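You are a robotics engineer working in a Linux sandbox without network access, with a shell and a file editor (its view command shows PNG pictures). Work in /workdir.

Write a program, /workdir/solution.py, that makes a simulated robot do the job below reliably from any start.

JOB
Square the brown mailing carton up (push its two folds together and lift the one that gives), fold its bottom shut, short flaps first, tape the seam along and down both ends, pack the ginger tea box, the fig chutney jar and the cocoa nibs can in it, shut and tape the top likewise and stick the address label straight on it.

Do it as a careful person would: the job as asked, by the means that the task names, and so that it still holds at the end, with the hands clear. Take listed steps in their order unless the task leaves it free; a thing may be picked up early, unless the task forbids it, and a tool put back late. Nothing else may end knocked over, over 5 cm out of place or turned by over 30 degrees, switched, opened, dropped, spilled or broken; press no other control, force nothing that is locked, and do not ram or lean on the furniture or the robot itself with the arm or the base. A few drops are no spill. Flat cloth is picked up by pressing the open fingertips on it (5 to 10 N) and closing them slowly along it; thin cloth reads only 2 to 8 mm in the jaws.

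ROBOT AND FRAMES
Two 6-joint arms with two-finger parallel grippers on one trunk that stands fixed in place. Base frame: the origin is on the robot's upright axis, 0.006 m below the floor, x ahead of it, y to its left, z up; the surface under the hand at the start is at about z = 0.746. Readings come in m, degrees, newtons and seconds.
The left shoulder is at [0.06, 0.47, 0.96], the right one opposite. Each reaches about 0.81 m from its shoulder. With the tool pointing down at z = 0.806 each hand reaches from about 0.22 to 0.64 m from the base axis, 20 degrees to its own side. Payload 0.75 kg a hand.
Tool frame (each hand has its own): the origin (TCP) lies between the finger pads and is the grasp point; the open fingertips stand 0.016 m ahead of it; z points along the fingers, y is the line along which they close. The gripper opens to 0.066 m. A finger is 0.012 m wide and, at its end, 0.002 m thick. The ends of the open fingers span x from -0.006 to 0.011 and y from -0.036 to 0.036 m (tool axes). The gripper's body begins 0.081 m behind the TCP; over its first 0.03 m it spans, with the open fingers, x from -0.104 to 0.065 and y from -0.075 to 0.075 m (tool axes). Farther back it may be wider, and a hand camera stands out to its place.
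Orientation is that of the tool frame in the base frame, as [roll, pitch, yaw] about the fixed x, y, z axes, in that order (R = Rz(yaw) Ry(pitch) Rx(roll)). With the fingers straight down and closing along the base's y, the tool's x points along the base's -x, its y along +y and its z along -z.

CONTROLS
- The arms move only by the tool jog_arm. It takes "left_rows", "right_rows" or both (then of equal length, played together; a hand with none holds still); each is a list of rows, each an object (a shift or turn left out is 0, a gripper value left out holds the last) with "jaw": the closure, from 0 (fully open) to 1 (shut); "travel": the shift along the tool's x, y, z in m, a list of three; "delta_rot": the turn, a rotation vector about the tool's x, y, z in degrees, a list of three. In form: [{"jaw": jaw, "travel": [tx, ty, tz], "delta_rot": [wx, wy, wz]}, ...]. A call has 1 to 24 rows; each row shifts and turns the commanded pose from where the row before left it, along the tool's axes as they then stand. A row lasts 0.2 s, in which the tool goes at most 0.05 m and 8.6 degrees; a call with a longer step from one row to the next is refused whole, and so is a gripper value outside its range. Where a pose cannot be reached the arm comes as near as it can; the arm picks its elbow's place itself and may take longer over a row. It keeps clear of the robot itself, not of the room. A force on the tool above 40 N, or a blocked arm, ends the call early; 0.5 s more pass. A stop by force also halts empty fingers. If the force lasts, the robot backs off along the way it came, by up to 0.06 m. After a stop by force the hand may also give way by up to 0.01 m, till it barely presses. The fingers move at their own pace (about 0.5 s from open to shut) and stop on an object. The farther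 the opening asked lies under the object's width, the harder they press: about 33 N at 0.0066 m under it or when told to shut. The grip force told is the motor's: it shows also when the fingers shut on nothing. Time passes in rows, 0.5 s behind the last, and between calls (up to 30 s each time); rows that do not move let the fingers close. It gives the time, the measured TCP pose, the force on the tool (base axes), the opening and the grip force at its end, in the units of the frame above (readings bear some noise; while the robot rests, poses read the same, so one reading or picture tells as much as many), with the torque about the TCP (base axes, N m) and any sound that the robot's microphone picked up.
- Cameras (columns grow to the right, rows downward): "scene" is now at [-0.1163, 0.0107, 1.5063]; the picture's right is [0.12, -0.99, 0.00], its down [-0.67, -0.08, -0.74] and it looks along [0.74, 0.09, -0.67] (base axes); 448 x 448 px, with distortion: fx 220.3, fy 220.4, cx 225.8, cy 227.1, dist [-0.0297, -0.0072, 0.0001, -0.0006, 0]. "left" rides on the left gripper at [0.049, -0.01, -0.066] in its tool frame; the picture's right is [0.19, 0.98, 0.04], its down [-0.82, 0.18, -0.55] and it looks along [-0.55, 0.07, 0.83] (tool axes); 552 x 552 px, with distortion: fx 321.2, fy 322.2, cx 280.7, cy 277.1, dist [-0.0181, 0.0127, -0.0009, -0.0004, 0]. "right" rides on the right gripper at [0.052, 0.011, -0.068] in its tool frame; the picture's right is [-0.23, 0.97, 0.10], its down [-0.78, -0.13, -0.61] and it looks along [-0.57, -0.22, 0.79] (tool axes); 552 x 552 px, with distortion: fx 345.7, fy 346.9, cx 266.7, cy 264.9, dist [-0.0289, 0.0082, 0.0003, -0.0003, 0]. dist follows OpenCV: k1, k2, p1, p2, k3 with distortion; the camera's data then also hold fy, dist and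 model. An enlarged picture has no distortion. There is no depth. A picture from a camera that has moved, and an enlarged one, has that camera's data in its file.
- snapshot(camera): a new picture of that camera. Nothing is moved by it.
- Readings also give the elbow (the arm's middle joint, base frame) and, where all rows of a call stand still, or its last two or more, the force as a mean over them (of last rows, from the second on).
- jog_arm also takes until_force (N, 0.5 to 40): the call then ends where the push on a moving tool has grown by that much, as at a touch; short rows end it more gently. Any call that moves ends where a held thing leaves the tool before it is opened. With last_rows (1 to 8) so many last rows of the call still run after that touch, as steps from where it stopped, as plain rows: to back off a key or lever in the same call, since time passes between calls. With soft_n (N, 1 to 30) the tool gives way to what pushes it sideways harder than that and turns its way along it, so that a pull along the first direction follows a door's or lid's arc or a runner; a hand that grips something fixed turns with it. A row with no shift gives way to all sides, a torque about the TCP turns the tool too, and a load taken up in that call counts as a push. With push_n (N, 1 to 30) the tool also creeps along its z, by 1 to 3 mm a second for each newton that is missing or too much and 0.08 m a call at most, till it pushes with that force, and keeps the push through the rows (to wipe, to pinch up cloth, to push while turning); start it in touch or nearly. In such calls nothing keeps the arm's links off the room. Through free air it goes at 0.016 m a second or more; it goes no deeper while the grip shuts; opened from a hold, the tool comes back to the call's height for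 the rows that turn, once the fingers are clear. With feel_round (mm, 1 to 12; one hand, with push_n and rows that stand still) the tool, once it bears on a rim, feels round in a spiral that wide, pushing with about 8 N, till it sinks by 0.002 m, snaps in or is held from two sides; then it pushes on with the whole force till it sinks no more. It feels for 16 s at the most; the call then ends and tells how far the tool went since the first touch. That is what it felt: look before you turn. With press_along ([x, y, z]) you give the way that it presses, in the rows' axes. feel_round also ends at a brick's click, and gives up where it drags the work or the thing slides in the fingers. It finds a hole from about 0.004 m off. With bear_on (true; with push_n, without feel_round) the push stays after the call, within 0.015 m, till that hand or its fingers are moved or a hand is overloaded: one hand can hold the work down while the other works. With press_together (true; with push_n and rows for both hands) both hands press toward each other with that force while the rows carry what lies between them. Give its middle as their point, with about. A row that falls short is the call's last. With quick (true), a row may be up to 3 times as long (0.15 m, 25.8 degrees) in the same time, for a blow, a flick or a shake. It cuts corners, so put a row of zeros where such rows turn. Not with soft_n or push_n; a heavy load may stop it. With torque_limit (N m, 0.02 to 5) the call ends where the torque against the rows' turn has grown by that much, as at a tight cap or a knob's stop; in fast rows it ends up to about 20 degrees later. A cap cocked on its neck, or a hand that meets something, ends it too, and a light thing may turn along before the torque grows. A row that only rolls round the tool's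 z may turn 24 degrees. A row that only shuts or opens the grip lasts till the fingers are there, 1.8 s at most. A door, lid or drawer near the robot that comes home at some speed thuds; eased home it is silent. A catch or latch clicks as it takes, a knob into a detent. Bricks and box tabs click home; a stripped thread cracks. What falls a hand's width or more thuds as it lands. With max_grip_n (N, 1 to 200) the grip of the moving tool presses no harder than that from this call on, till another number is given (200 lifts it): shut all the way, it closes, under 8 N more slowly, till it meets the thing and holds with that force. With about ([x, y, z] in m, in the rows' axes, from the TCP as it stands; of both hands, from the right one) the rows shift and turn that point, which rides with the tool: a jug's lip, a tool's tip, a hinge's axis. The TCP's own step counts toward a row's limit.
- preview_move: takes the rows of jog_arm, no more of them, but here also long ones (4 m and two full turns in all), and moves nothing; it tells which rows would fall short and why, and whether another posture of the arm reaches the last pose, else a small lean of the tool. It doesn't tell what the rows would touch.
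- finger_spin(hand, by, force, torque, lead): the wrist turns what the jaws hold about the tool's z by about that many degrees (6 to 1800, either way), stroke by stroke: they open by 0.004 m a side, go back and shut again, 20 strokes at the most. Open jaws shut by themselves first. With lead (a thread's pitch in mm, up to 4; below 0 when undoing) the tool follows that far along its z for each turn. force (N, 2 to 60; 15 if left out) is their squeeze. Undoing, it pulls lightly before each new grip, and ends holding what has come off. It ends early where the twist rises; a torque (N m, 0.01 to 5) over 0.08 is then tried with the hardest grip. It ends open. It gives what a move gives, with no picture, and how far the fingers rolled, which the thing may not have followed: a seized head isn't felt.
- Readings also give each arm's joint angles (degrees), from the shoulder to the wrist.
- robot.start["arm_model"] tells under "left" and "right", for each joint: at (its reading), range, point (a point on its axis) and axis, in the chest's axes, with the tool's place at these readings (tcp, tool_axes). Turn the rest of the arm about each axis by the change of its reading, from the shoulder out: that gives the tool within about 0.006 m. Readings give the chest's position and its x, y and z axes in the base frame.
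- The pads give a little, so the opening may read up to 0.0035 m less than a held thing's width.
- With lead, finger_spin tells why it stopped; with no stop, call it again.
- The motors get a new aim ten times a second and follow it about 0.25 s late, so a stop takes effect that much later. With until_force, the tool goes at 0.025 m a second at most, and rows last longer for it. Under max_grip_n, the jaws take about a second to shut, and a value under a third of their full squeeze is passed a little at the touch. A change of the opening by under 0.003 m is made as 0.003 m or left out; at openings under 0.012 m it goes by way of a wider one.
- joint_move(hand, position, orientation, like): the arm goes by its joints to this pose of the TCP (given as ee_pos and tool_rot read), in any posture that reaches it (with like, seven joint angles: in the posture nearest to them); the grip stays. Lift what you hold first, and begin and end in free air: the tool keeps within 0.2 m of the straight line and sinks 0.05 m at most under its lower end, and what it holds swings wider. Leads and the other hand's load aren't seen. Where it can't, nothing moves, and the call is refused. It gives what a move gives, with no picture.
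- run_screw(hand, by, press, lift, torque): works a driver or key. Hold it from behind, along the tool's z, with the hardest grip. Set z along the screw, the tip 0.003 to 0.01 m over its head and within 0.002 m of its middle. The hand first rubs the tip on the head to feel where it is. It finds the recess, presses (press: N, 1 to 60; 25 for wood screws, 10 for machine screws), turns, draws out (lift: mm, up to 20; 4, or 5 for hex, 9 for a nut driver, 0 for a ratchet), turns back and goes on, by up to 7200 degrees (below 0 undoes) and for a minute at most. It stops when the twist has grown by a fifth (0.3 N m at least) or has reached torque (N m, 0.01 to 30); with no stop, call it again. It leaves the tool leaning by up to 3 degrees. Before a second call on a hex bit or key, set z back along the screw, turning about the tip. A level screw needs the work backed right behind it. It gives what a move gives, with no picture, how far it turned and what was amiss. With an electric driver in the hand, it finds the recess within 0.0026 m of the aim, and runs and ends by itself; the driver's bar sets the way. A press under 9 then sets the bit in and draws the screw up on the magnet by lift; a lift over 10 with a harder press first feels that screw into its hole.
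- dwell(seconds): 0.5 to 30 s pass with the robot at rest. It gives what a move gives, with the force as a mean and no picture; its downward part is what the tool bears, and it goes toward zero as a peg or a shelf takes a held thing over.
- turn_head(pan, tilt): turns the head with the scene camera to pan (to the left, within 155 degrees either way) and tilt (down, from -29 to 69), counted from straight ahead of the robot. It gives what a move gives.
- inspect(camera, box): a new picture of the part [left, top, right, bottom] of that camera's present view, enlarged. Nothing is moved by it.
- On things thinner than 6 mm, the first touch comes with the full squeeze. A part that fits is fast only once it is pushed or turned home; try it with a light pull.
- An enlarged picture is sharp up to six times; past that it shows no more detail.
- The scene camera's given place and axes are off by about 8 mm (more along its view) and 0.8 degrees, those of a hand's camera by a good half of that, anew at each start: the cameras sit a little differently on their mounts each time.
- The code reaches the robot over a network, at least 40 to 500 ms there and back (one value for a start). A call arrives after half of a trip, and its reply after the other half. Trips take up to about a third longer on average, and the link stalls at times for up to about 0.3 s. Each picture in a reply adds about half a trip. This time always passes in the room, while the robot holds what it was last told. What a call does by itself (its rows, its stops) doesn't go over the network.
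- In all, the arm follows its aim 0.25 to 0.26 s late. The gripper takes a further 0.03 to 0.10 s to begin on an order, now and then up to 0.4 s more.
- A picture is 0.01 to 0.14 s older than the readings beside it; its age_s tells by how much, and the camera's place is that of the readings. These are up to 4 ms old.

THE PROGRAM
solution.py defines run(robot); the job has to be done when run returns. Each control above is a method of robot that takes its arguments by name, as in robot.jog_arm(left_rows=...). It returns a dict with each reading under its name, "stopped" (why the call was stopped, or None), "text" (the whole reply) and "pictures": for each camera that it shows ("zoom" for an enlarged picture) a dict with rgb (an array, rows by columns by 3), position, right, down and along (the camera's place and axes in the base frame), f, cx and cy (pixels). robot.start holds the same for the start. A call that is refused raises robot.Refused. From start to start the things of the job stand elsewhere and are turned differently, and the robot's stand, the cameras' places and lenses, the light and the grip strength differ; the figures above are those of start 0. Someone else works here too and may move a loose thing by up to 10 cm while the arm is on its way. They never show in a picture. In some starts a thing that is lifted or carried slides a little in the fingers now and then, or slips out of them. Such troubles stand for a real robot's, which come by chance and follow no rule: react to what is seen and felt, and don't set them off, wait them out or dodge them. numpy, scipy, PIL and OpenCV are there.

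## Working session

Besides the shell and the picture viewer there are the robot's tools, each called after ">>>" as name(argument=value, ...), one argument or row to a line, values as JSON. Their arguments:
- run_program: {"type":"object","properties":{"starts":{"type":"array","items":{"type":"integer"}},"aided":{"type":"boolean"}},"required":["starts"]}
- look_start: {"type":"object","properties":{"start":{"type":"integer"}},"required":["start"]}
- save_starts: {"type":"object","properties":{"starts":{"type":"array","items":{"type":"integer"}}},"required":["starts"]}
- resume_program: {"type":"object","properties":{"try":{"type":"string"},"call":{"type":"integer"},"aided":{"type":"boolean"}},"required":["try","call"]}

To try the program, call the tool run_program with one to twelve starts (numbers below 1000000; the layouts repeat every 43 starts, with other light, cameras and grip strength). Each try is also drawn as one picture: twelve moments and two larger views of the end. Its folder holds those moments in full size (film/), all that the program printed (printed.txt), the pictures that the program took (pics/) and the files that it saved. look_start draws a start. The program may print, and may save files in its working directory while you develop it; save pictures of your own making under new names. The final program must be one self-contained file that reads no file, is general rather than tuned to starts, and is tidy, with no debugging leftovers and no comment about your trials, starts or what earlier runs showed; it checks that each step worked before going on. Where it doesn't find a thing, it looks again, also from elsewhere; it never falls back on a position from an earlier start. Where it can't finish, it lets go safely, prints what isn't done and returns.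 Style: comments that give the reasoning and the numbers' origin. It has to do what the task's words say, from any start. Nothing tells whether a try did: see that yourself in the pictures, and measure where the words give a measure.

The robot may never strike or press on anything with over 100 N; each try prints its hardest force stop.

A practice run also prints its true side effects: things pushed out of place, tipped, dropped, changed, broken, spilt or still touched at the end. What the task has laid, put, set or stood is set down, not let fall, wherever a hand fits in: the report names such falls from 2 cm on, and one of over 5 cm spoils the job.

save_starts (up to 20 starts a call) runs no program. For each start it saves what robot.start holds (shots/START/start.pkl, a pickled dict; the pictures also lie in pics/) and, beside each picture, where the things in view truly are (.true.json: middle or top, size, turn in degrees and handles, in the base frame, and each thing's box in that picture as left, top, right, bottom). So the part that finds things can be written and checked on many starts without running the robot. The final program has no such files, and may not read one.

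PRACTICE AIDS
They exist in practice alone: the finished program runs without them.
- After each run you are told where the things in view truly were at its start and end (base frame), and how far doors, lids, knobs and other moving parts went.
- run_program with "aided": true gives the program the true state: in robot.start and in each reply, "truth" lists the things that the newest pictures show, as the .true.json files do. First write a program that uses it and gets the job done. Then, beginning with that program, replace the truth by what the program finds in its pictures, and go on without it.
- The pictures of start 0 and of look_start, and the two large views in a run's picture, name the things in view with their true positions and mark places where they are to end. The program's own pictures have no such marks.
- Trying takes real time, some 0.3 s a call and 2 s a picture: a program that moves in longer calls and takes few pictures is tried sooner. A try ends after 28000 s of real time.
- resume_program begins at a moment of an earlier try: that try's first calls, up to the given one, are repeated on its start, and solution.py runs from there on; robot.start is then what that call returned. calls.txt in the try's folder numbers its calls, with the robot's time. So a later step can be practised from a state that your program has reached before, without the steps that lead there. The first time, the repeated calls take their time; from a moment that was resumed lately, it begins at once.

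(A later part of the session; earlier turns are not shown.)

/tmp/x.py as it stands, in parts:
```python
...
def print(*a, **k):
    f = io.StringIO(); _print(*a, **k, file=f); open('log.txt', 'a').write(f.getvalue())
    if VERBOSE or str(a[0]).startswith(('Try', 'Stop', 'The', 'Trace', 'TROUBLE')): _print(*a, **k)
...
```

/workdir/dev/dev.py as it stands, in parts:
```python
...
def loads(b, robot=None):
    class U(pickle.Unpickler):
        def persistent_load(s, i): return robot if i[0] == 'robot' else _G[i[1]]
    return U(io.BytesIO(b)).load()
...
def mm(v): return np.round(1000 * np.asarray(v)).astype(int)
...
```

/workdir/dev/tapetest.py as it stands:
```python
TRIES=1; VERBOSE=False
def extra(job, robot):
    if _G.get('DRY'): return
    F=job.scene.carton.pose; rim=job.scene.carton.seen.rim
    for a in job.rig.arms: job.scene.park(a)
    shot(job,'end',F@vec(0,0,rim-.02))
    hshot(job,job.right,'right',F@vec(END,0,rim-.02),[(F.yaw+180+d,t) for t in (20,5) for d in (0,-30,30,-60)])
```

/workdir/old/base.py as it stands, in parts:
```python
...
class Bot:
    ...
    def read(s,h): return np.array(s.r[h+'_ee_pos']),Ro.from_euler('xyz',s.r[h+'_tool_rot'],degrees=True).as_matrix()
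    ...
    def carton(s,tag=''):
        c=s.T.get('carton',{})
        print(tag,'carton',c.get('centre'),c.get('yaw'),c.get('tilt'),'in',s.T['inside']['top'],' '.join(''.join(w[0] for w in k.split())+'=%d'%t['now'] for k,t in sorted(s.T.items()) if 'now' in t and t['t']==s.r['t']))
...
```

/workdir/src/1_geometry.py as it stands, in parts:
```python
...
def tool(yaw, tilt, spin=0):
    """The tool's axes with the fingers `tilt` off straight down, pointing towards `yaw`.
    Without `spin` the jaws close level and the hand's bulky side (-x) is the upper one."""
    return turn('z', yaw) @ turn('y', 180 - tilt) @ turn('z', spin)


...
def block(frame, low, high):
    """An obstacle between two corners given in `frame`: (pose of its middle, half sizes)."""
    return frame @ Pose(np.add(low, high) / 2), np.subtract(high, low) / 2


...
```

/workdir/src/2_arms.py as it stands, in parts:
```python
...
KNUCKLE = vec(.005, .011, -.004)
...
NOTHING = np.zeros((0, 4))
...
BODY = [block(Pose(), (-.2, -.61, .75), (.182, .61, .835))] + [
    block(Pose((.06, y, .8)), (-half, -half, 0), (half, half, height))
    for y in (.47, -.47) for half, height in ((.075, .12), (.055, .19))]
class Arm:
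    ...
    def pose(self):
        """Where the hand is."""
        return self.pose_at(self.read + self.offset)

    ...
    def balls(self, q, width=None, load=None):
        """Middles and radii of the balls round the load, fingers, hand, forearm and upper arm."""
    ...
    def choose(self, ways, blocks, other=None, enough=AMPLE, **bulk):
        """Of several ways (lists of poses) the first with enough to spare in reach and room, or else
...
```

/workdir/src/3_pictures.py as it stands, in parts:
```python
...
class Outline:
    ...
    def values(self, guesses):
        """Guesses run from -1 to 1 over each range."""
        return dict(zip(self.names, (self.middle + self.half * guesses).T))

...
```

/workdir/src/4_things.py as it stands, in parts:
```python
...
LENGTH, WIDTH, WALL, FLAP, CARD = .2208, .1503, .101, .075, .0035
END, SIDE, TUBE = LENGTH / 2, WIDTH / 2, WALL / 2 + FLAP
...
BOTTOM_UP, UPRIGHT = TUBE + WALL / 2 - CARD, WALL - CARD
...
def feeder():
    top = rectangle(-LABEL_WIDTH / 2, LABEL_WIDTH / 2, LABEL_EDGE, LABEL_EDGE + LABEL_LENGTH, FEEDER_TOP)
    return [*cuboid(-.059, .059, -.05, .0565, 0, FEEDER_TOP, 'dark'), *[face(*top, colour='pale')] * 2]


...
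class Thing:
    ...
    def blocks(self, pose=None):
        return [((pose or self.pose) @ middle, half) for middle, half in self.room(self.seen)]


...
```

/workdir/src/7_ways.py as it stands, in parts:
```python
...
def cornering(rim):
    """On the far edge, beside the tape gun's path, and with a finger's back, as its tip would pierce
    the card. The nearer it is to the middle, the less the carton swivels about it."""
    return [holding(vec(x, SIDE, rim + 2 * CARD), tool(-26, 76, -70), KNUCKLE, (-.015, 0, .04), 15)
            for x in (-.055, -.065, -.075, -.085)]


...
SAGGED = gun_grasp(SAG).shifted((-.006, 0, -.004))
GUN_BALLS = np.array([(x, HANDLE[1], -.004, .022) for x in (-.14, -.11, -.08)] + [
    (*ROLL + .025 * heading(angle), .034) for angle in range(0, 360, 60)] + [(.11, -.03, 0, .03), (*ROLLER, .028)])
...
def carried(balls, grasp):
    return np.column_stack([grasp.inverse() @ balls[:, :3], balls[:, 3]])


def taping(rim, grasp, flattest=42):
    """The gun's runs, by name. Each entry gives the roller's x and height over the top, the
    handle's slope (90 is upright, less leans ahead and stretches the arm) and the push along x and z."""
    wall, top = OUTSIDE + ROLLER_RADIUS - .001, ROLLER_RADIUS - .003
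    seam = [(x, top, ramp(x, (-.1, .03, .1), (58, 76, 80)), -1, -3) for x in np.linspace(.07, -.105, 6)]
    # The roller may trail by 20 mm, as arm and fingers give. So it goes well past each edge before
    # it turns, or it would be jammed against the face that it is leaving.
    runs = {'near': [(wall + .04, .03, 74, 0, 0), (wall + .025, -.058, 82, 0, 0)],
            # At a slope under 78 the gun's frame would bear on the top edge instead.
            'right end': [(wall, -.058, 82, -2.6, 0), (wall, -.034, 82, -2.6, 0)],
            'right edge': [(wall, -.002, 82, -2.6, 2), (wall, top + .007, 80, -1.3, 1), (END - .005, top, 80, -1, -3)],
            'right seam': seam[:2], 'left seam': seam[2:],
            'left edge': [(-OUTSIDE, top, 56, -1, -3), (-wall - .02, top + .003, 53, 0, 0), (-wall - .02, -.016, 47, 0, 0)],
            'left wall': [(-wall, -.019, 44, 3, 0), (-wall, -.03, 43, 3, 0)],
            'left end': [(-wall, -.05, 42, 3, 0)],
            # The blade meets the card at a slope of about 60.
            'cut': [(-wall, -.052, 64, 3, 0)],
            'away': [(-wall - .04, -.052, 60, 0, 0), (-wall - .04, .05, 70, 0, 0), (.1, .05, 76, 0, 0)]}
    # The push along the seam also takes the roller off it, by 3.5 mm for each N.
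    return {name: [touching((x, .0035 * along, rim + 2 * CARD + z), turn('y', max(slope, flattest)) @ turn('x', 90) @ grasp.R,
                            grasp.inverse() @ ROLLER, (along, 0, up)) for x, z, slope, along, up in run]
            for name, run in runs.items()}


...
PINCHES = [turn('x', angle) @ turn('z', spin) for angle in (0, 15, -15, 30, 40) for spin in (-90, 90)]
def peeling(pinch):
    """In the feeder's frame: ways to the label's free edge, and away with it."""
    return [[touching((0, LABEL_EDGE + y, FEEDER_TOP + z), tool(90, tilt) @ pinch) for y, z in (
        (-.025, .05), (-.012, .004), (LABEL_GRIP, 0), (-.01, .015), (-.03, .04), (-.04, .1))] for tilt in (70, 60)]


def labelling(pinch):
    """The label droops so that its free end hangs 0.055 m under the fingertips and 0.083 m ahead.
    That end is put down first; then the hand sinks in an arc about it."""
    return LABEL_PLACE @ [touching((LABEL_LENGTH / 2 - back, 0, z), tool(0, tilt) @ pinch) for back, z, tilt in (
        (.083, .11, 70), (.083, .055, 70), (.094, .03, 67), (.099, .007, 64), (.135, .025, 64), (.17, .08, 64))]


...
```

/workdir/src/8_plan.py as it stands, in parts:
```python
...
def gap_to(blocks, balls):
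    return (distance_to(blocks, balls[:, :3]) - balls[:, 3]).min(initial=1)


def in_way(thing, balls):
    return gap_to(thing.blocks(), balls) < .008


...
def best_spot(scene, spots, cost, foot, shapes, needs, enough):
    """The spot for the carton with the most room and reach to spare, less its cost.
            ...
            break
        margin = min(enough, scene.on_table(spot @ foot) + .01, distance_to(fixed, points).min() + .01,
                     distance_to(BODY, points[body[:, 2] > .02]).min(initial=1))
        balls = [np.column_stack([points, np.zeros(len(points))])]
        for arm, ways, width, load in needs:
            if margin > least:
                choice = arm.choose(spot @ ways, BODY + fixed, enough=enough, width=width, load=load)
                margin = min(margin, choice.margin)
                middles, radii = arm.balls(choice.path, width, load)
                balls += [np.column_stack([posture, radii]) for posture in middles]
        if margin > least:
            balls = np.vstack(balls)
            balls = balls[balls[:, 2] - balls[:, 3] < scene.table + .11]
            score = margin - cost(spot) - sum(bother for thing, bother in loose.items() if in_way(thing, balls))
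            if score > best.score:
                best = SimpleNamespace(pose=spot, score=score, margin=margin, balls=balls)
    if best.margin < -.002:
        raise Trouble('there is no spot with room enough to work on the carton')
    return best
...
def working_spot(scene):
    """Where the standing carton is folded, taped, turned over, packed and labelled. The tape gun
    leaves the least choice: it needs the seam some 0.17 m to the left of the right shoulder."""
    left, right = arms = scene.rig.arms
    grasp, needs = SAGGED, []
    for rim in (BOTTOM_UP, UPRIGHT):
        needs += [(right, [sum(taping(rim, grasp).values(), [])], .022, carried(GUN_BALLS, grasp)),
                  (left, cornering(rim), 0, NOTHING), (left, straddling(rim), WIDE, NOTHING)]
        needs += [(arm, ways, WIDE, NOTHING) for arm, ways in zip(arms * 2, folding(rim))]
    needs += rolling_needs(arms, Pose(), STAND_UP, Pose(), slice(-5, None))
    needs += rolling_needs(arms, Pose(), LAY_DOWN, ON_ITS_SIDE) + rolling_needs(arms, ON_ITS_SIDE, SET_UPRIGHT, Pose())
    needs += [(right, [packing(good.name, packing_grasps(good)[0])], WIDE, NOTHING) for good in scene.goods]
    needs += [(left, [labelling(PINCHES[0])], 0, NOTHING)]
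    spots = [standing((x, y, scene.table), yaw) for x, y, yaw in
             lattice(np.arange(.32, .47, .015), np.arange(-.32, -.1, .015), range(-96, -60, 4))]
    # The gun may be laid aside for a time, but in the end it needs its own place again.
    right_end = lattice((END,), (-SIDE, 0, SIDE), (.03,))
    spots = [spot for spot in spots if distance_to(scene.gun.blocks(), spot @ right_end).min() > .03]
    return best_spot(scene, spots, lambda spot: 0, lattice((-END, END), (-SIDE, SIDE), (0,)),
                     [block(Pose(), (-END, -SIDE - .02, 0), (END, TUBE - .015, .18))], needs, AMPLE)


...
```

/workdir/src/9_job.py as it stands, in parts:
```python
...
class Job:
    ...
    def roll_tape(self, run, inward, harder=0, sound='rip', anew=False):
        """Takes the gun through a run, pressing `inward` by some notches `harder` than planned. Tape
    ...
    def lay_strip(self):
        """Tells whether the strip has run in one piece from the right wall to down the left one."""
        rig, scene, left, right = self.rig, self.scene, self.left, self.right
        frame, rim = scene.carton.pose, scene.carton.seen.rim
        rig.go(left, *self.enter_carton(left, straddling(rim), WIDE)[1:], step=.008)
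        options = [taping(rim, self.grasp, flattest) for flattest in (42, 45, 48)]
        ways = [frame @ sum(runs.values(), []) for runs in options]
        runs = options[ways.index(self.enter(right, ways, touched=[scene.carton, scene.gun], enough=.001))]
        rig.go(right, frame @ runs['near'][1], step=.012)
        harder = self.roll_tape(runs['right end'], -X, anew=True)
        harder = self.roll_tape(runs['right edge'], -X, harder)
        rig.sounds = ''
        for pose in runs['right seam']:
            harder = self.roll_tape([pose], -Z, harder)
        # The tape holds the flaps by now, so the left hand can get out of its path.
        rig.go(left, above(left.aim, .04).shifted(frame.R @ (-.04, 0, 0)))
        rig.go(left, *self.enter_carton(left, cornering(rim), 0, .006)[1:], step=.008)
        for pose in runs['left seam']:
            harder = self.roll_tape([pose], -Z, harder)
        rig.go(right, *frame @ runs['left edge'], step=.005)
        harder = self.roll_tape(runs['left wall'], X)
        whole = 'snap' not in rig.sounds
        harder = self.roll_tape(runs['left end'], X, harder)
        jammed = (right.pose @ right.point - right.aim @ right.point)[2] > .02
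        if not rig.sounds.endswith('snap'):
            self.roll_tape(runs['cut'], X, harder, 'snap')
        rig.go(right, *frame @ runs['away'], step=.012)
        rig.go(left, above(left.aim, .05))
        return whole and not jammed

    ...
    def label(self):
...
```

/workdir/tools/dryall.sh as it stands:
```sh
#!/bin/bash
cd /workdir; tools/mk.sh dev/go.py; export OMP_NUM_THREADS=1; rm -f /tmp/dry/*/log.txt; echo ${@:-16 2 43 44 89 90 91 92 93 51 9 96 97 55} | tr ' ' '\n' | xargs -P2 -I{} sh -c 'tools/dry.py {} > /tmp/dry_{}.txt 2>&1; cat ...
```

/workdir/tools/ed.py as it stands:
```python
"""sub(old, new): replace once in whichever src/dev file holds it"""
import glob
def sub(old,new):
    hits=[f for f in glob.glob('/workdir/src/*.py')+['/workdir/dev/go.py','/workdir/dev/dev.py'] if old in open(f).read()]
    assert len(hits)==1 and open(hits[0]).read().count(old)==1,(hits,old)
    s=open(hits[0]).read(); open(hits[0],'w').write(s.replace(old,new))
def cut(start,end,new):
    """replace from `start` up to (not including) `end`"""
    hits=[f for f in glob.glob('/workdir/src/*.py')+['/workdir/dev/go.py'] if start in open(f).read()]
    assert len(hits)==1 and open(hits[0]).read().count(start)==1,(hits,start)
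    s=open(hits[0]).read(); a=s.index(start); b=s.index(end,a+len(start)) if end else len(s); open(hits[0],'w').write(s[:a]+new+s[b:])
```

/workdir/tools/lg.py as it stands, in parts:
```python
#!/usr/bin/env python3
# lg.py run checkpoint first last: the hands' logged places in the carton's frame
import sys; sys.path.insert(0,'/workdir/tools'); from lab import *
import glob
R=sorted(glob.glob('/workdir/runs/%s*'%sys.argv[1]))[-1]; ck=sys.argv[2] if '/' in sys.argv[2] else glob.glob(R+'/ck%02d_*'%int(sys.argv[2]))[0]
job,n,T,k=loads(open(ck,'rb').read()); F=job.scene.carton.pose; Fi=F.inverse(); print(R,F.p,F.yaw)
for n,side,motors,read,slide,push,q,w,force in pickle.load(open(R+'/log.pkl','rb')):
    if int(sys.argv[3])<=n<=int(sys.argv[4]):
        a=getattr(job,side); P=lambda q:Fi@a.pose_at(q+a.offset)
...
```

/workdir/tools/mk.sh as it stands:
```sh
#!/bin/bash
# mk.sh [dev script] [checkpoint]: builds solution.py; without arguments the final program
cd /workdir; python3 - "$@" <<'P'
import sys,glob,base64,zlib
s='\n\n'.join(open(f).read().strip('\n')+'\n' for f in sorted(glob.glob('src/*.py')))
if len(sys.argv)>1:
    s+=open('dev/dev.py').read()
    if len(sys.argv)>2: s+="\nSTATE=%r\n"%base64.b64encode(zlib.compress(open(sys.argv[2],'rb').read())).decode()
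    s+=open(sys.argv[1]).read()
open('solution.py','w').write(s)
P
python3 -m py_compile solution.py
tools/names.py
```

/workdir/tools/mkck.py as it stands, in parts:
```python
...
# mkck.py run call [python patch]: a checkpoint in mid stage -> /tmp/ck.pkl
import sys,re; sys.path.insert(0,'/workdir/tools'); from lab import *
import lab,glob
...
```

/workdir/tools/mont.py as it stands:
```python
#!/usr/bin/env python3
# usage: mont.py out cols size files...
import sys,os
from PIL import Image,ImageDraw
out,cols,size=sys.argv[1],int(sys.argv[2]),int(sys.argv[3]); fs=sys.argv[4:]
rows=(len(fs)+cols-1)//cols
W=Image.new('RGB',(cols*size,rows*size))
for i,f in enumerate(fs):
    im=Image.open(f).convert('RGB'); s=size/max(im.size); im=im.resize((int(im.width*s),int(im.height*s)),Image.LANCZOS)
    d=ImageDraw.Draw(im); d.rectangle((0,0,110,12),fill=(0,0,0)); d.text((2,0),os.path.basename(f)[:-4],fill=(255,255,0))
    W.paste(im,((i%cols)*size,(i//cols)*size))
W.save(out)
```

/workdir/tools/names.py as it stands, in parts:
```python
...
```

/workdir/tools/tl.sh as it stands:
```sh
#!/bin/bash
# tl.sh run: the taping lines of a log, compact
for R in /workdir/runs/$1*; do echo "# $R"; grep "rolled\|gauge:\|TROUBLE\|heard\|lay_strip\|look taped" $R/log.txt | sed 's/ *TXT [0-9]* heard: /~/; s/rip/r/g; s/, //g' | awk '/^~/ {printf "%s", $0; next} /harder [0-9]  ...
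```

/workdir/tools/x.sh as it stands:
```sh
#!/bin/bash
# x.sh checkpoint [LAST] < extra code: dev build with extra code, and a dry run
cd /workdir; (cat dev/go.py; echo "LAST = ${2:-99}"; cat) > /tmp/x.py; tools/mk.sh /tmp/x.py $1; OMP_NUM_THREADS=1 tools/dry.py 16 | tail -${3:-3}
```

View /tmp/m.jpg

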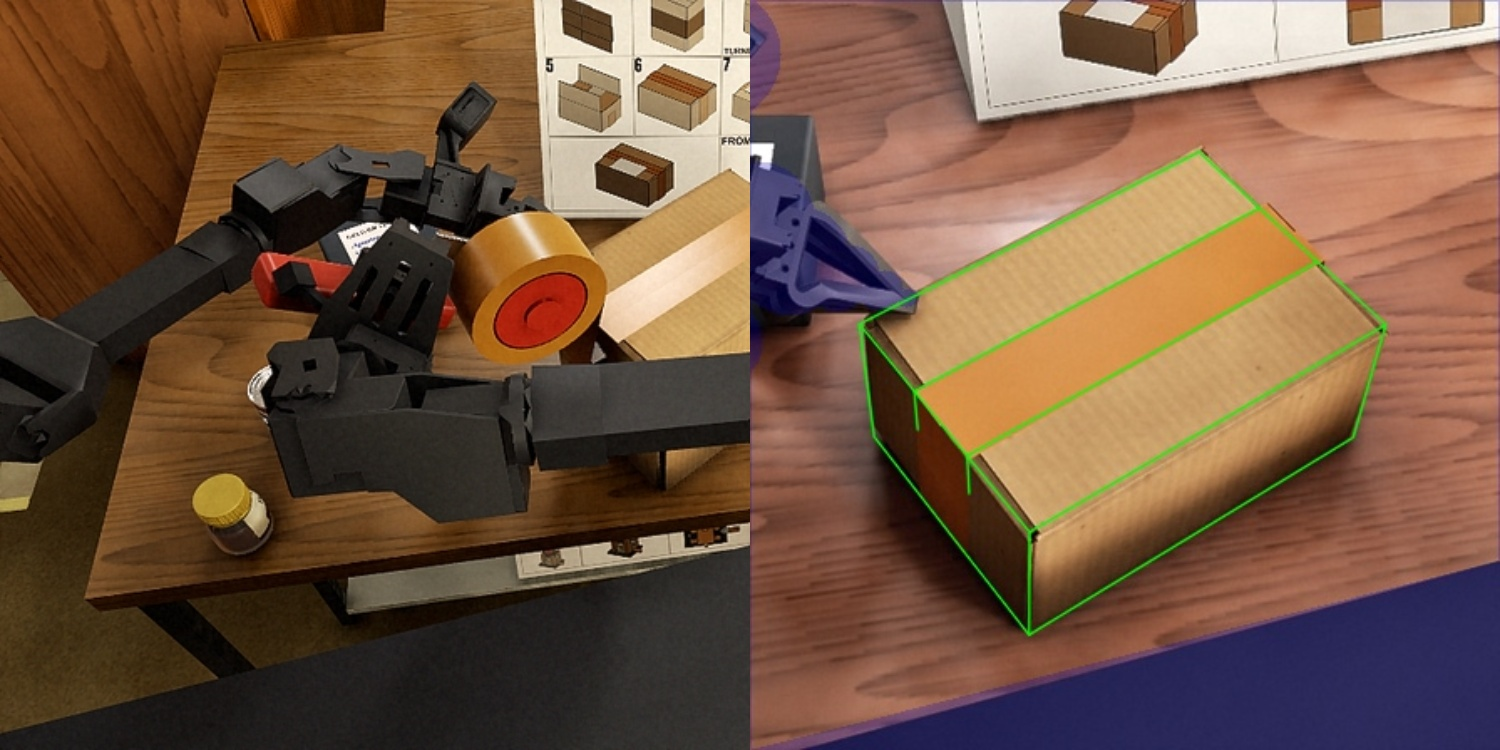

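```bash
cd /workdir && python3 - <<'P'
import sys; sys.path.insert(0,'/workdir/tools')
from ed import *
sub("(58, 76, 80)), -1, -3) for x in np.linspace(.07, -.105, 6)]","(58, 76, 80)), -1.8, -3.5) for x in np.linspace(.072, -.108, 6)]")
sub("(wall, top + .007, 80, -1.3, 1), (END - .005, top, 80, -1, -3)],","(wall, top + .009, 80, -1.8, 1.5), (END - .005, top, 80, -1.8, -2), seam[0]],")
sub("'right seam': seam[:2],","'right seam': seam[1:2],")
sub("""        for pose in runs['right seam']:
            harder = self.roll_tape([pose], -Z, harder)
""","""        harder = self.roll_tape(runs['right seam'], -Z, harder)
""")
P
sed -i 's/s\/rip\/r\/g; s\/, \/\/g/s\/\\brip\/r\/g; s\/, \/\/g/' tools/tl.sh; tools/x.sh runs/083_start1/ck04_163.pkl 4 < dev/tapetest.py
```

```text
long 1322 132
The end
== dry 16: 42 calls, 6 pics, sim 126 s, cpu 1 s
```

>>> resume_program(
  try="083_start1",
  call=163,
  aided=true,
)

```text
start 1: the program ran to its end; ended at 576 s after 55 calls; force stops 0; side effects: none; picture: runs/091_start1/film.png
truly, at the start (base frame, m): brown mailing carton middle [0.405, -0.277, 0.744], turned -91.0 degrees; ginger tea box middle [0.296, 0.013, 0.774], turned -72.0 degrees; brown mailing carton inside top [0.36, -0.277, 0.821], turned -91.0 degrees; fig chutney jar middle [0.393, -0.051, 0.775], turned -123.0 degrees; cocoa nibs can middle [0.431, 0.079, 0.78], turned -90.0 degrees; address label middle [0.521, -0.009, 0.817], turned -107.0 degrees; label feeder middle [0.546, -0.017, 0.78], turned -107.0 degrees; brown mailing carton back bottom flap middle [0.314, -0.426, 0.753], turned to 0.3 degrees (shut 90.0, open 0.0); brown mailing carton back wall middle [0.403, -0.427, 0.753], turned to 178.0 degrees (shut 90.0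, open 0.0); brown mailing carton front bottom flap middle [0.316, -0.276, 0.744], turned to 0.0 degrees (shut 90.0, open 0.0); brown mailing carton left bottom flap middle [0.32, -0.241, 0.751], turned to 0.0 degrees (shut 90.0, open 0.0); brown mailing carton left wall middle [0.405, -0.242, 0.751], turned to 2.0 degrees (shut 90.0, open 0.0); brown mailing carton back top flap middle [0.492, -0.428, 0.753], turned to 0.0 degrees (shut 90.0, open 0.0); brown mailing carton front top flap middle [0.494, -0.278, 0.744], turned to 0.0 degrees (shut 90.0, open 0.0); brown mailing carton left top flap middle [0.49, -0.243, 0.751], turned to 0.0 degrees (shut 90.0, open 0.0); red tape gun middle [0.358, -0.644, 0.771], turned -59.0 degrees
truly, at the end (base frame, m): brown mailing carton middle [0.284, -0.237, 0.869], turned -71.0 degrees; ginger tea box middle [0.361, 0.195, 0.774], turned 65.0 degrees; brown mailing carton inside top [0.357, -0.213, 0.913], turned -71.0 degrees; fig chutney jar middle [0.527, -0.61, 0.775], turned -49.0 degrees; cocoa nibs can middle [0.232, -0.466, 0.78], turned 3.0 degrees; address label middle [0.521, -0.009, 0.817], turned -107.0 degrees; brown mailing carton right wall middle [0.393, -0.32, 0.869], turned to 89.1 degrees (shut 90.0, open 0.0); brown mailing carton right bottom flap middle [0.381, -0.283, 0.915], turned to 89.9 degrees (shut 90.0, open 0.0); brown mailing carton right top flap middle [0.393, -0.32, 0.784], turned to -0.0 degrees (shut 90.0, open 0.0); brown mailing carton back bottom flap middle [0.394, -0.202, 0.919], turned to 90.2 degrees (shut 90.0, open 0.0); brown mailing carton front bottom flap middle [0.32, -0.225, 0.919], turned to 90.2 degrees (shut 90.0, open 0.0); brown mailing carton back wall middle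 [0.43, -0.19, 0.869], turned to 90.9 degrees (shut 90.0, open 0.0); brown mailing carton left bottom flap middle [0.333, -0.144, 0.915], turned to 89.9 degrees (shut 90.0, open 0.0); brown mailing carton back top flap middle [0.43, -0.19, 0.78], turned to -0.3 degrees (shut 90.0, open 0.0); brown mailing carton front top flap middle [0.285, -0.237, 0.78], turned to 1.6 degrees (shut 90.0, open 0.0); carton leaflet middle [0.701, -0.418, 0.875], turned -94.0 degrees
truly, parts that move: brown mailing carton back bottom flap turns from 90 (shut) to 0 (open) degrees: 0.3 at the start, 0.3 to 90.3 on the way, 90.2 at the end; brown mailing carton back wall turns from 90 (shut) to 0 (open) degrees: 178 at the start, 90.9 to 178 on the way, 90.9 at the end; brown mailing carton front bottom flap turns from 90 (shut) to 0 (open) degrees: 0 at the start, 0 to 90.3 on the way, 90.2 at the end; brown mailing carton left bottom flap turns from 90 (shut) to 0 (open) degrees: 0 at the start, 0 to 90 on the way, 89.9 at the end; brown mailing carton left wall turns from 90 (shut) to 0 (open) degrees: 2 at the start, 2 to 89.2 on the way, 89.1 at the end; brown mailing carton back top flap turns from 90 (shut) to 0 (open) degrees: 0 at the start, -0.3 to 1 on the way, -0.3 at the end; brown mailing carton front top flap turns from 90 (shut) to 0 (open) degrees: 0 at the start, 0 to 2.1 on the way, 1.6 at the end; brown mailing carton left top flap turns from 90 (shut) to 0 (open) degrees: 0 at the start, -1 to 0 on the way, -1 at the end
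The end
```

```bash
cd /workdir && tools/tl.sh 091; tools/lg.py 091 runs/083_start1/ck04_163.pkl 180 210 | grep " l " | cut -c1-130; rm /tmp/m.jpg; python3 tools/mont.py /tmp/m.jpg 2 500 runs/091*/s*.jpg
```

```text
# /workdir/runs/091_start1
  173 gauge: roller moved [-1  0  4] lean 37 | grip 32.5 true h[1 3 7] slope 108 side 1 roller [212 -64 182] wall [-106   -6]
~r  181 rolled [105  -2 146] harder 1 h[4 4 3] slope 82 side 0 roller [131  -8 146] wall [-106   -7] w22.0
~rrr  184 rolled [ 50   3 196] harder 1 h[5 5 2] slope 80 side 1 roller [ 72  -1 195] wall [-106   -7] w21.7
~r(1)~rr(1)~rr(1)~rr(1)~rr(1)~r  195 rolled [-127    6  146] harder 0 h[ 9  5 -5] slope 44 side -6 roller [-121  -16  141] wall [-105   -7] w20.6
~r  197 rolled [-127    6  126] harder 0 h[ 8  5 -4] slope 43 side -6 roller [-121  -14  120] wall [-105   -7] w20.6
~snap  199 rolled [-132    6  134] harder 0 h[ 6  8 -3] slope 67 side -5 roller [-130  -13  128] wall [-104   -7] w20.6
  205 gauge: roller moved [3 0 7] lean 35 | grip 28.3 true h[0 6 8] slope 114 side -6 roller [191 -90 186] wall [-106   -8]
  212 look taped_carton q0.77 (0.361 -0.204 -70) moved [-3  1] skew=88.1
186 l aim [-97.1  -3.8 224.7] off [-1.1  1.5 -2.4] motors [-2.  1. 28.] rot [-0.1  0.3 -0.1] push [0. 0. 0.] felt [-16.3  -3.    4
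187 l aim [-52.   61.5 225.4] off [-1.1 -1.1 -0.8] motors [ 2. -2.  9.] rot [-0.   0.  -0.3] push [0. 0. 0.] felt [19.1  9.7 -2.2]
188 l aim [-37.   61.7 185.4] off [0.5 1.4 2.6] motors [ -5.  -1. -40.] rot [-1.  -0.   0.9] push [  0.   0. -15.] felt [ -4.8  -4
202 l aim [-37.   61.7 235.4] off [-0.6 -1.5 -3.2] motors [-0. -3. 43.] rot [-0.   0.2 -0.3] push [0. 0. 0.] felt [1.5 1.1 6.6]
```

View /tmp/m.jpg

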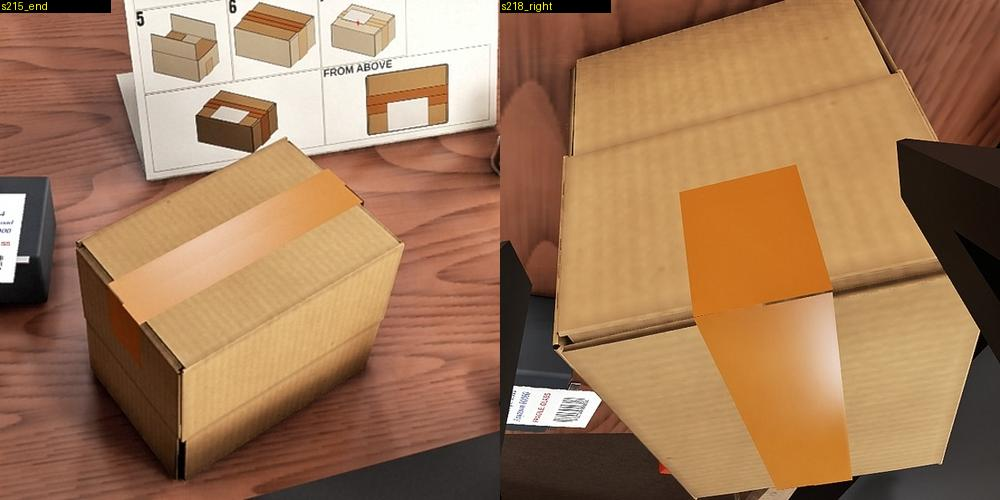

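```bash
cd /workdir && python3 - <<'P'
import sys; sys.path.insert(0,'/workdir/tools')
from ed import *
sub("(wall, top + .009, 80, -1.8, 1.5), (END - .005","(wall, top + .009, 80, -1.8, 1.5),\n                           (END - .005")
P
tools/dryall.sh 2>&1 | tail -32 | cut -c1-150; tools/mk.sh dev/go.py
```

```text
== dry 2: 265 calls, 15 pics, sim 847 s, cpu 11 s
== dry 16: 264 calls, 15 pics, sim 859 s, cpu 13 s
== dry 44: 282 calls, 16 pics, sim 893 s, cpu 15 s
== dry 43: 298 calls, 16 pics, sim 951 s, cpu 18 s
== dry 90: 270 calls, 15 pics, sim 871 s, cpu 14 s
== dry 89: 298 calls, 16 pics, sim 943 s, cpu 17 s
TROUBLE n=251 label take_label enter: the left hand has no room or no reach for its way
== dry 92: 251 calls, 13 pics, sim 774 s, cpu 12 s
== dry 91: 301 calls, 16 pics, sim 954 s, cpu 19 s
== dry 93: 262 calls, 15 pics, sim 839 s, cpu 12 s
== dry 51: 269 calls, 15 pics, sim 822 s, cpu 12 s
== dry 9: 292 calls, 15 pics, sim 915 s, cpu 14 s
== dry 96: 284 calls, 15 pics, sim 910 s, cpu 14 s
== dry 97: 298 calls, 16 pics, sim 955 s, cpu 15 s
== dry 55: 269 calls, 15 pics, sim 830 s, cpu 12 s
```

```bash
cd /workdir && cat tools/dryall.sh; mkdir -p /tmp/d92 && cd /tmp/d92 && OMP_NUM_THREADS=1 /workdir/tools/dry.py 92 | tail -2; ls /tmp/d92 /tmp/dry* 2>/dev/null | head -30; grep -n "chdir" /workdir/tools/dry.py
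```

```text
#!/bin/bash
cd /workdir; tools/mk.sh dev/go.py; export OMP_NUM_THREADS=1; rm -f /tmp/dry/*/log.txt; echo ${@:-16 2 43 44 89 90 91 92 93 51 9 96 97 55} | tr ' ' '\n' | xargs -P2 -I{} sh -c 'tools/dry.py {} > /tmp/dry_{}.txt 2>&1; cat /tmp/dry_{}.txt' | grep -v "^The end\|^Stopped" | cut -c1-200
Stopped in 12 stick the label on
== dry 92: 251 calls, 13 pics, sim 774 s, cpu 10 s
/tmp/dry_16.txt
/tmp/dry_2.txt
/tmp/dry_43.txt
/tmp/dry_44.txt
/tmp/dry_51.txt
/tmp/dry_55.txt
/tmp/dry_89.txt
/tmp/dry_9.txt
/tmp/dry_90.txt
/tmp/dry_91.txt
/tmp/dry_92.txt
/tmp/dry_93.txt
/tmp/dry_96.txt
/tmp/dry_97.txt

/tmp/d92:

/tmp/dry:
16
2
43
44
51
55
89
9
90
91
92
93
65:    os.makedirs('/tmp/dry',exist_ok=True); os.chdir('/tmp/dry')
67:        os.makedirs('/tmp/dry/'+st,exist_ok=True); os.chdir('/tmp/dry/'+st); G=load(); R=Stub(G,st); t=time.time(); G['run'](R); print(f'== dry {st}: {R.calls} calls, {R.pics} pics, sim {R.t:.0f} s, cpu {time.time()-t:.0f} s',flush=True)
```

```bash
cd /workdir && grep "spot\|enter" /tmp/dry/92/log.txt | tail -12 | cut -c1-140; cat > /tmp/q.py <<'P'
import sys,glob; sys.path.insert(0,'/workdir/tools'); from lab import *
for st in ALL:
    job=loads(open(sorted(glob.glob('/tmp/dry/%s/ck12*'%st),key=lambda f:__import__('os').path.getmtime(f))[-1],'rb').read())[0]; s=job.scene; L=job.left
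    print(st,'W',s.carton.pose.p[:2],round(s.carton.pose.yaw),'feeder',s.feeder.pose.p[:2].round(2),round(s.feeder.pose.yaw),*['%d/%d'%tuple(mm([L.choose(t.pose@w,BODY+s.blocks(t),width=0).margin for t,w in ((s.feeder,peeling(p)),(s.carton,[labelling(p)]))])) for p in PINCHES])
    if st=='92':
        for p in PINCHES[:4]: print(why(L,s.feeder.pose@peeling(p)[1],BODY+s.blocks(s.feeder),width=0))
P
OMP_NUM_THREADS=1 python3 /tmp/q.py
```

```text
  251 enter left -0.004 #1 [-62.  36. 100. -40. -28.  98.] ['label', 'take_label']
TROUBLE n=251 label take_label enter: the left hand has no room or no reach for its way
  spot (0.380 -0.170 -68) 0.003 ['gin', 'coc', 'fig'] 3s
  spot (0.332 -0.238 -90) 0.013 ['gin', 'fig'] 0s
  15 enter left 0.004 #8 [-58.  32.  78. -28.  72.  48.] ['pick', 'hover']
  spot (0.332 -0.238 -90) 0.013 [] 0s
  39 enter right 0.012 #0 [ -36.   21.  123. -142.  -72.   30.] ['make_room', 'enter_carton']
  177 enter right 0.003 #0 [  39.   28.   62.   11.  109. -149.] ['pack', 'put_down']
  217 enter right 0.007 #0 [  31.  -16.  123.  -42.   26. -148.] ['<lambda>', 'lay_strip']
  227 enter left 0.003 #3 [ -42.   45.   83. -103.   52.   58.] ['lay_strip', 'enter_carton']
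  251 enter left -0.004 #1 [-62.  36. 100. -40. -28.  98.] ['label', 'take_label']
TROUBLE n=251 label take_label enter: the left hand has no room or no reach for its way
16 W [ 0.35  -0.215] -76 feeder [0.56 0.14] -70 20/15 20/14 20/20 20/20 20/15 19/16 20/16 20/18 20/-9 20/-3
2 W [ 0.335 -0.23 ] -76 feeder [ 0.53 -0.  ] -120 20/9 20/8 20/20 20/20 20/17 20/18 20/15 20/17 20/-21 20/-9
43 W [ 0.38 -0.2 ] -72 feeder [0.61 0.15] -113 20/10 20/9 20/20 20/20 20/18 20/19 20/18 20/20 20/-8 20/-3
44 W [ 0.335 -0.215] -80 feeder [ 0.55 -0.01] -106 20/20 20/20 20/20 20/20 20/10 -7/11 20/15 20/17 20/-22 20/-8
89 W [ 0.35  -0.215] -76 feeder [0.55 0.16] -99 20/13 20/12 20/20 20/20 20/14 20/16 20/15 20/17 20/-21 20/-8
90 W [ 0.395 -0.185] -72 feeder [0.64 0.08] -76 18/15 10/14 20/20 20/20 -28/15 -28/16 20/19 20/20 20/-4 20/1
91 W [ 0.38 -0.17] -68 feeder [ 0.55 -0.03] -84 -22/11 -24/10 -9/20 -11/20 -34/20 -39/20 3/20 3/20 9/17 9/19
92 W [ 0.38 -0.17] -68 feeder [ 0.52 -0.04] -88 -23/11 -25/11 -11/20 -11/20 -31/20 -31/20 -6/20 -6/20 -3/19 -3/20
bend-1 span 0.555@2 joint2 left 11@2 q5 60@2 leap 6 clear -0.025@2
bend+1 span 0.561@2 joint2 left 10@2 q5 61@2 leap 6 clear -0.027@2
bend-1 span 0.507@2 joint2 left 20@2 q5 42@2 leap 9 clear -0.011@1
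bend-1 span 0.511@2 joint6 left 17@5 q5 42@2 leap 9 clear -0.011@2
93 W [ 0.35  -0.215] -76 feeder [0.57 0.03] -98 20/13 20/12 20/20 20/20 20/15 -4/16 20/16 20/19 20/-10 20/-5
51 W [ 0.365 -0.2  ] -72 feeder [ 0.57 -0.01] -99 20/9 4/8 20/20 20/20 2/20 -12/20 20/20 20/20 20/4 20/7
9 W [ 0.35  -0.215] -76 feeder [0.53 0.14] -46 -12/14 -12/13 20/20 20/20 -57/14 -62/15 20/16 20/19 20/-11 20/-6
96 W [ 0.35  -0.215] -76 feeder [0.54 0.06] -99 20/13 20/12 20/20 20/20 20/14 20/15 20/16 20/19 20/-13 20/-7
97 W [ 0.38 -0.2 ] -72 feeder [0.47 0.07] -65 20/11 3/10 20/20 20/20 -22/20 -12/20 20/15 20/17 15/-6 17/-1
55 W [ 0.365 -0.185] -72 feeder [ 0.57 -0.07] -88 -38/14 -38/14 -17/20 -18/20 -59/20 -65/20 -2/20 -4/20 3/10 7/13
```

```bash
cd /workdir && python3 - <<'P'
import sys; sys.path.insert(0,'/workdir/tools')
from ed import *
sub("""                middles, radii = arm.balls(choice.path, width, load)
                balls += [np.column_stack([posture, radii]) for posture in middles]
""","""                balls.append(swept_by(arm, choice.path, width, load))
""")
sub("""def in_way(thing, balls):""","""def swept_by(arm, path, *bulk):
    middles, radii = arm.balls(path, *bulk)
    return np.vstack([np.column_stack([posture, radii]) for posture in middles])


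def in_way(thing, balls):""")
sub("""    return best_spot(scene, spots, lambda spot: 0, lattice""","""    peels = [swept_by(left, left.choose([scene.feeder.pose @ way], BODY).path, 0, NOTHING)
             for pinch in PINCHES for way in peeling(pinch)]

    @functools.cache
    def crowding(spot):
        \"\"\"By how much the carton would be in the way of the hand that takes the label.\"\"\"
        carton = [block(spot, (-END, -SIDE, 0), (END, SIDE, UPRIGHT + 2 * CARD))]
        return max(0, .006 - max(gap_to(carton, balls) for balls in peels))

    return best_spot(scene, spots, crowding, lattice""")
P
tools/mk.sh dev/go.py; cat > /tmp/q.py <<'P'
import sys,glob; sys.path.insert(0,'/workdir/tools'); from lab import *
for st in ALL:
    s=loads(open('/tmp/scene%s.pkl'%st,'rb').read()); t=time.time(); W=working_spot(s); F=W.pose; R=s.rig.right
    print(st,F.p[:2],round(F.yaw),mm(W.margin),'%.0fs'%(time.time()-t),'corner',[mm(s.rig.left.choose(F@cornering(r),BODY+s.feeder.blocks(),width=0).margin) for r in (BOTTOM_UP,UPRIGHT)],*[why(R,F@sum(taping(r,SAGGED).values(),[]),BODY+s.feeder.blocks(),width=.022,load=carried(GUN_BALLS,SAGGED))[7:] for r in (BOTTOM_UP,UPRIGHT)])
P
OMP_NUM_THREADS=1 python3 /tmp/q.py | sed 's/np.int64//g'
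```

```text
16 [ 0.35  -0.215] -76 11 4s corner [(20), (13)] span 0.572@15 joint6 left 22@0 q5 24@1 leap 51 clear 0.039@15 span 0.551@15 joint3 left 14@2 q5 13@1 leap 50 clear 0.060@15
2 [ 0.335 -0.23 ] -76 6 4s corner [(20), (10)] span 0.563@15 joint6 left 15@0 q5 27@1 leap 49 clear 0.040@15 span 0.541@15 joint3 left 12@2 q5 13@1 leap 48 clear 0.061@15
43 [ 0.395 -0.2  ] -72 5 2s corner [(20), (12)] span 0.578@15 joint5 left 15@15 q5 20@1 leap 49 clear 0.041@15 span 0.557@15 joint5 left 20@15 q5 8@1 leap 46 clear 0.062@15
44 [ 0.335 -0.215] -80 5 4s corner [(20), (5)] span 0.587@15 joint5 left 7@15 q5 32@1 leap 57 clear 0.028@15 span 0.567@15 joint3 left 12@1 q5 22@1 leap 55 clear 0.051@15
89 [ 0.35  -0.215] -76 13 4s corner [(20), (13)] span 0.578@15 joint6 left 19@0 q5 27@1 leap 53 clear 0.034@15 span 0.557@15 joint3 left 15@2 q5 16@1 leap 51 clear 0.057@15
90 [ 0.395 -0.185] -72 5 3s corner [(20), (16)] span 0.590@15 joint5 left 13@15 q5 21@1 leap 53 clear 0.035@15 span 0.570@15 joint2 left 19@18 q5 9@1 leap 49 clear 0.057@15
91 [ 0.38 -0.17] -68 2 4s corner [(20), (2)] span 0.587@15 joint5 left 15@15 q5 19@1 leap 51 clear 0.038@15 span 0.567@15 joint2 left 19@18 q5 8@1 leap 48 clear 0.060@15
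92 [ 0.365 -0.17 ] -68 2 4s corner [(20), (7)] span 0.581@15 joint5 left 15@15 q5 20@1 leap 50 clear 0.039@15 span 0.561@15 joint5 left 21@15 q5 9@1 leap 47 clear 0.061@15
93 [ 0.35  -0.215] -76 13 4s corner [(20), (14)] span 0.574@15 joint6 left 17@0 q5 25@1 leap 52 clear 0.037@15 span 0.553@15 joint3 left 15@2 q5 14@1 leap 50 clear 0.058@15
51 [ 0.365 -0.2  ] -72 9 3s corner [(20), (20)] span 0.573@15 joint4 left 16@1 q5 21@1 leap 49 clear 0.041@15 span 0.553@15 joint3 left 20@2 q5 9@1 leap 47 clear 0.062@15
9 [ 0.35  -0.215] -76 14 3s corner [(20), (14)] span 0.577@15 joint6 left 22@0 q5 26@1 leap 52 clear 0.035@15 span 0.556@15 joint5 left 15@15 q5 14@1 leap 50 clear 0.057@15
96 [ 0.35  -0.215] -76 13 4s corner [(20), (15)] span 0.577@15 joint6 left 15@0 q5 26@1 leap 52 clear 0.034@15 span 0.556@15 joint3 left 15@2 q5 15@1 leap 50 clear 0.057@15
97 [ 0.38 -0.2 ] -72 5 4s corner [(20), (5)] span 0.572@15 joint5 left 16@15 q5 18@1 leap 48 clear 0.044@15 span 0.552@15 joint3 left 20@2 q5 8@1 leap 54 clear 0.064@20
55 [ 0.365 -0.185] -72 10 4s corner [(20), (20)] span 0.585@15 joint5 left 13@15 q5 21@1 leap 53 clear 0.037@15 span 0.566@15 joint2 left 19@18 q5 12@1 leap 51 clear 0.058@15
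```

```bash
cd /workdir && python3 - <<'P'
import sys; sys.path.insert(0,'/workdir/tools')
from ed import *
sub("""tool(-26, 76, -70), KNUCKLE, (-.015, 0, .04), 15)
            for x in""","""tool(-26, tilt, -70), KNUCKLE, (-.015, 0, .04), 15)
            for tilt in (76, 72) for x in""")
P
tools/dryall.sh 91 92 55 44 2>&1 | tail -8 | cut -c1-150; tools/mk.sh dev/go.py
```

```text
== dry 92: 274 calls, 15 pics, sim 851 s, cpu 12 s
== dry 91: 301 calls, 16 pics, sim 954 s, cpu 17 s
== dry 55: 269 calls, 15 pics, sim 830 s, cpu 12 s
== dry 44: 289 calls, 16 pics, sim 921 s, cpu 14 s
```

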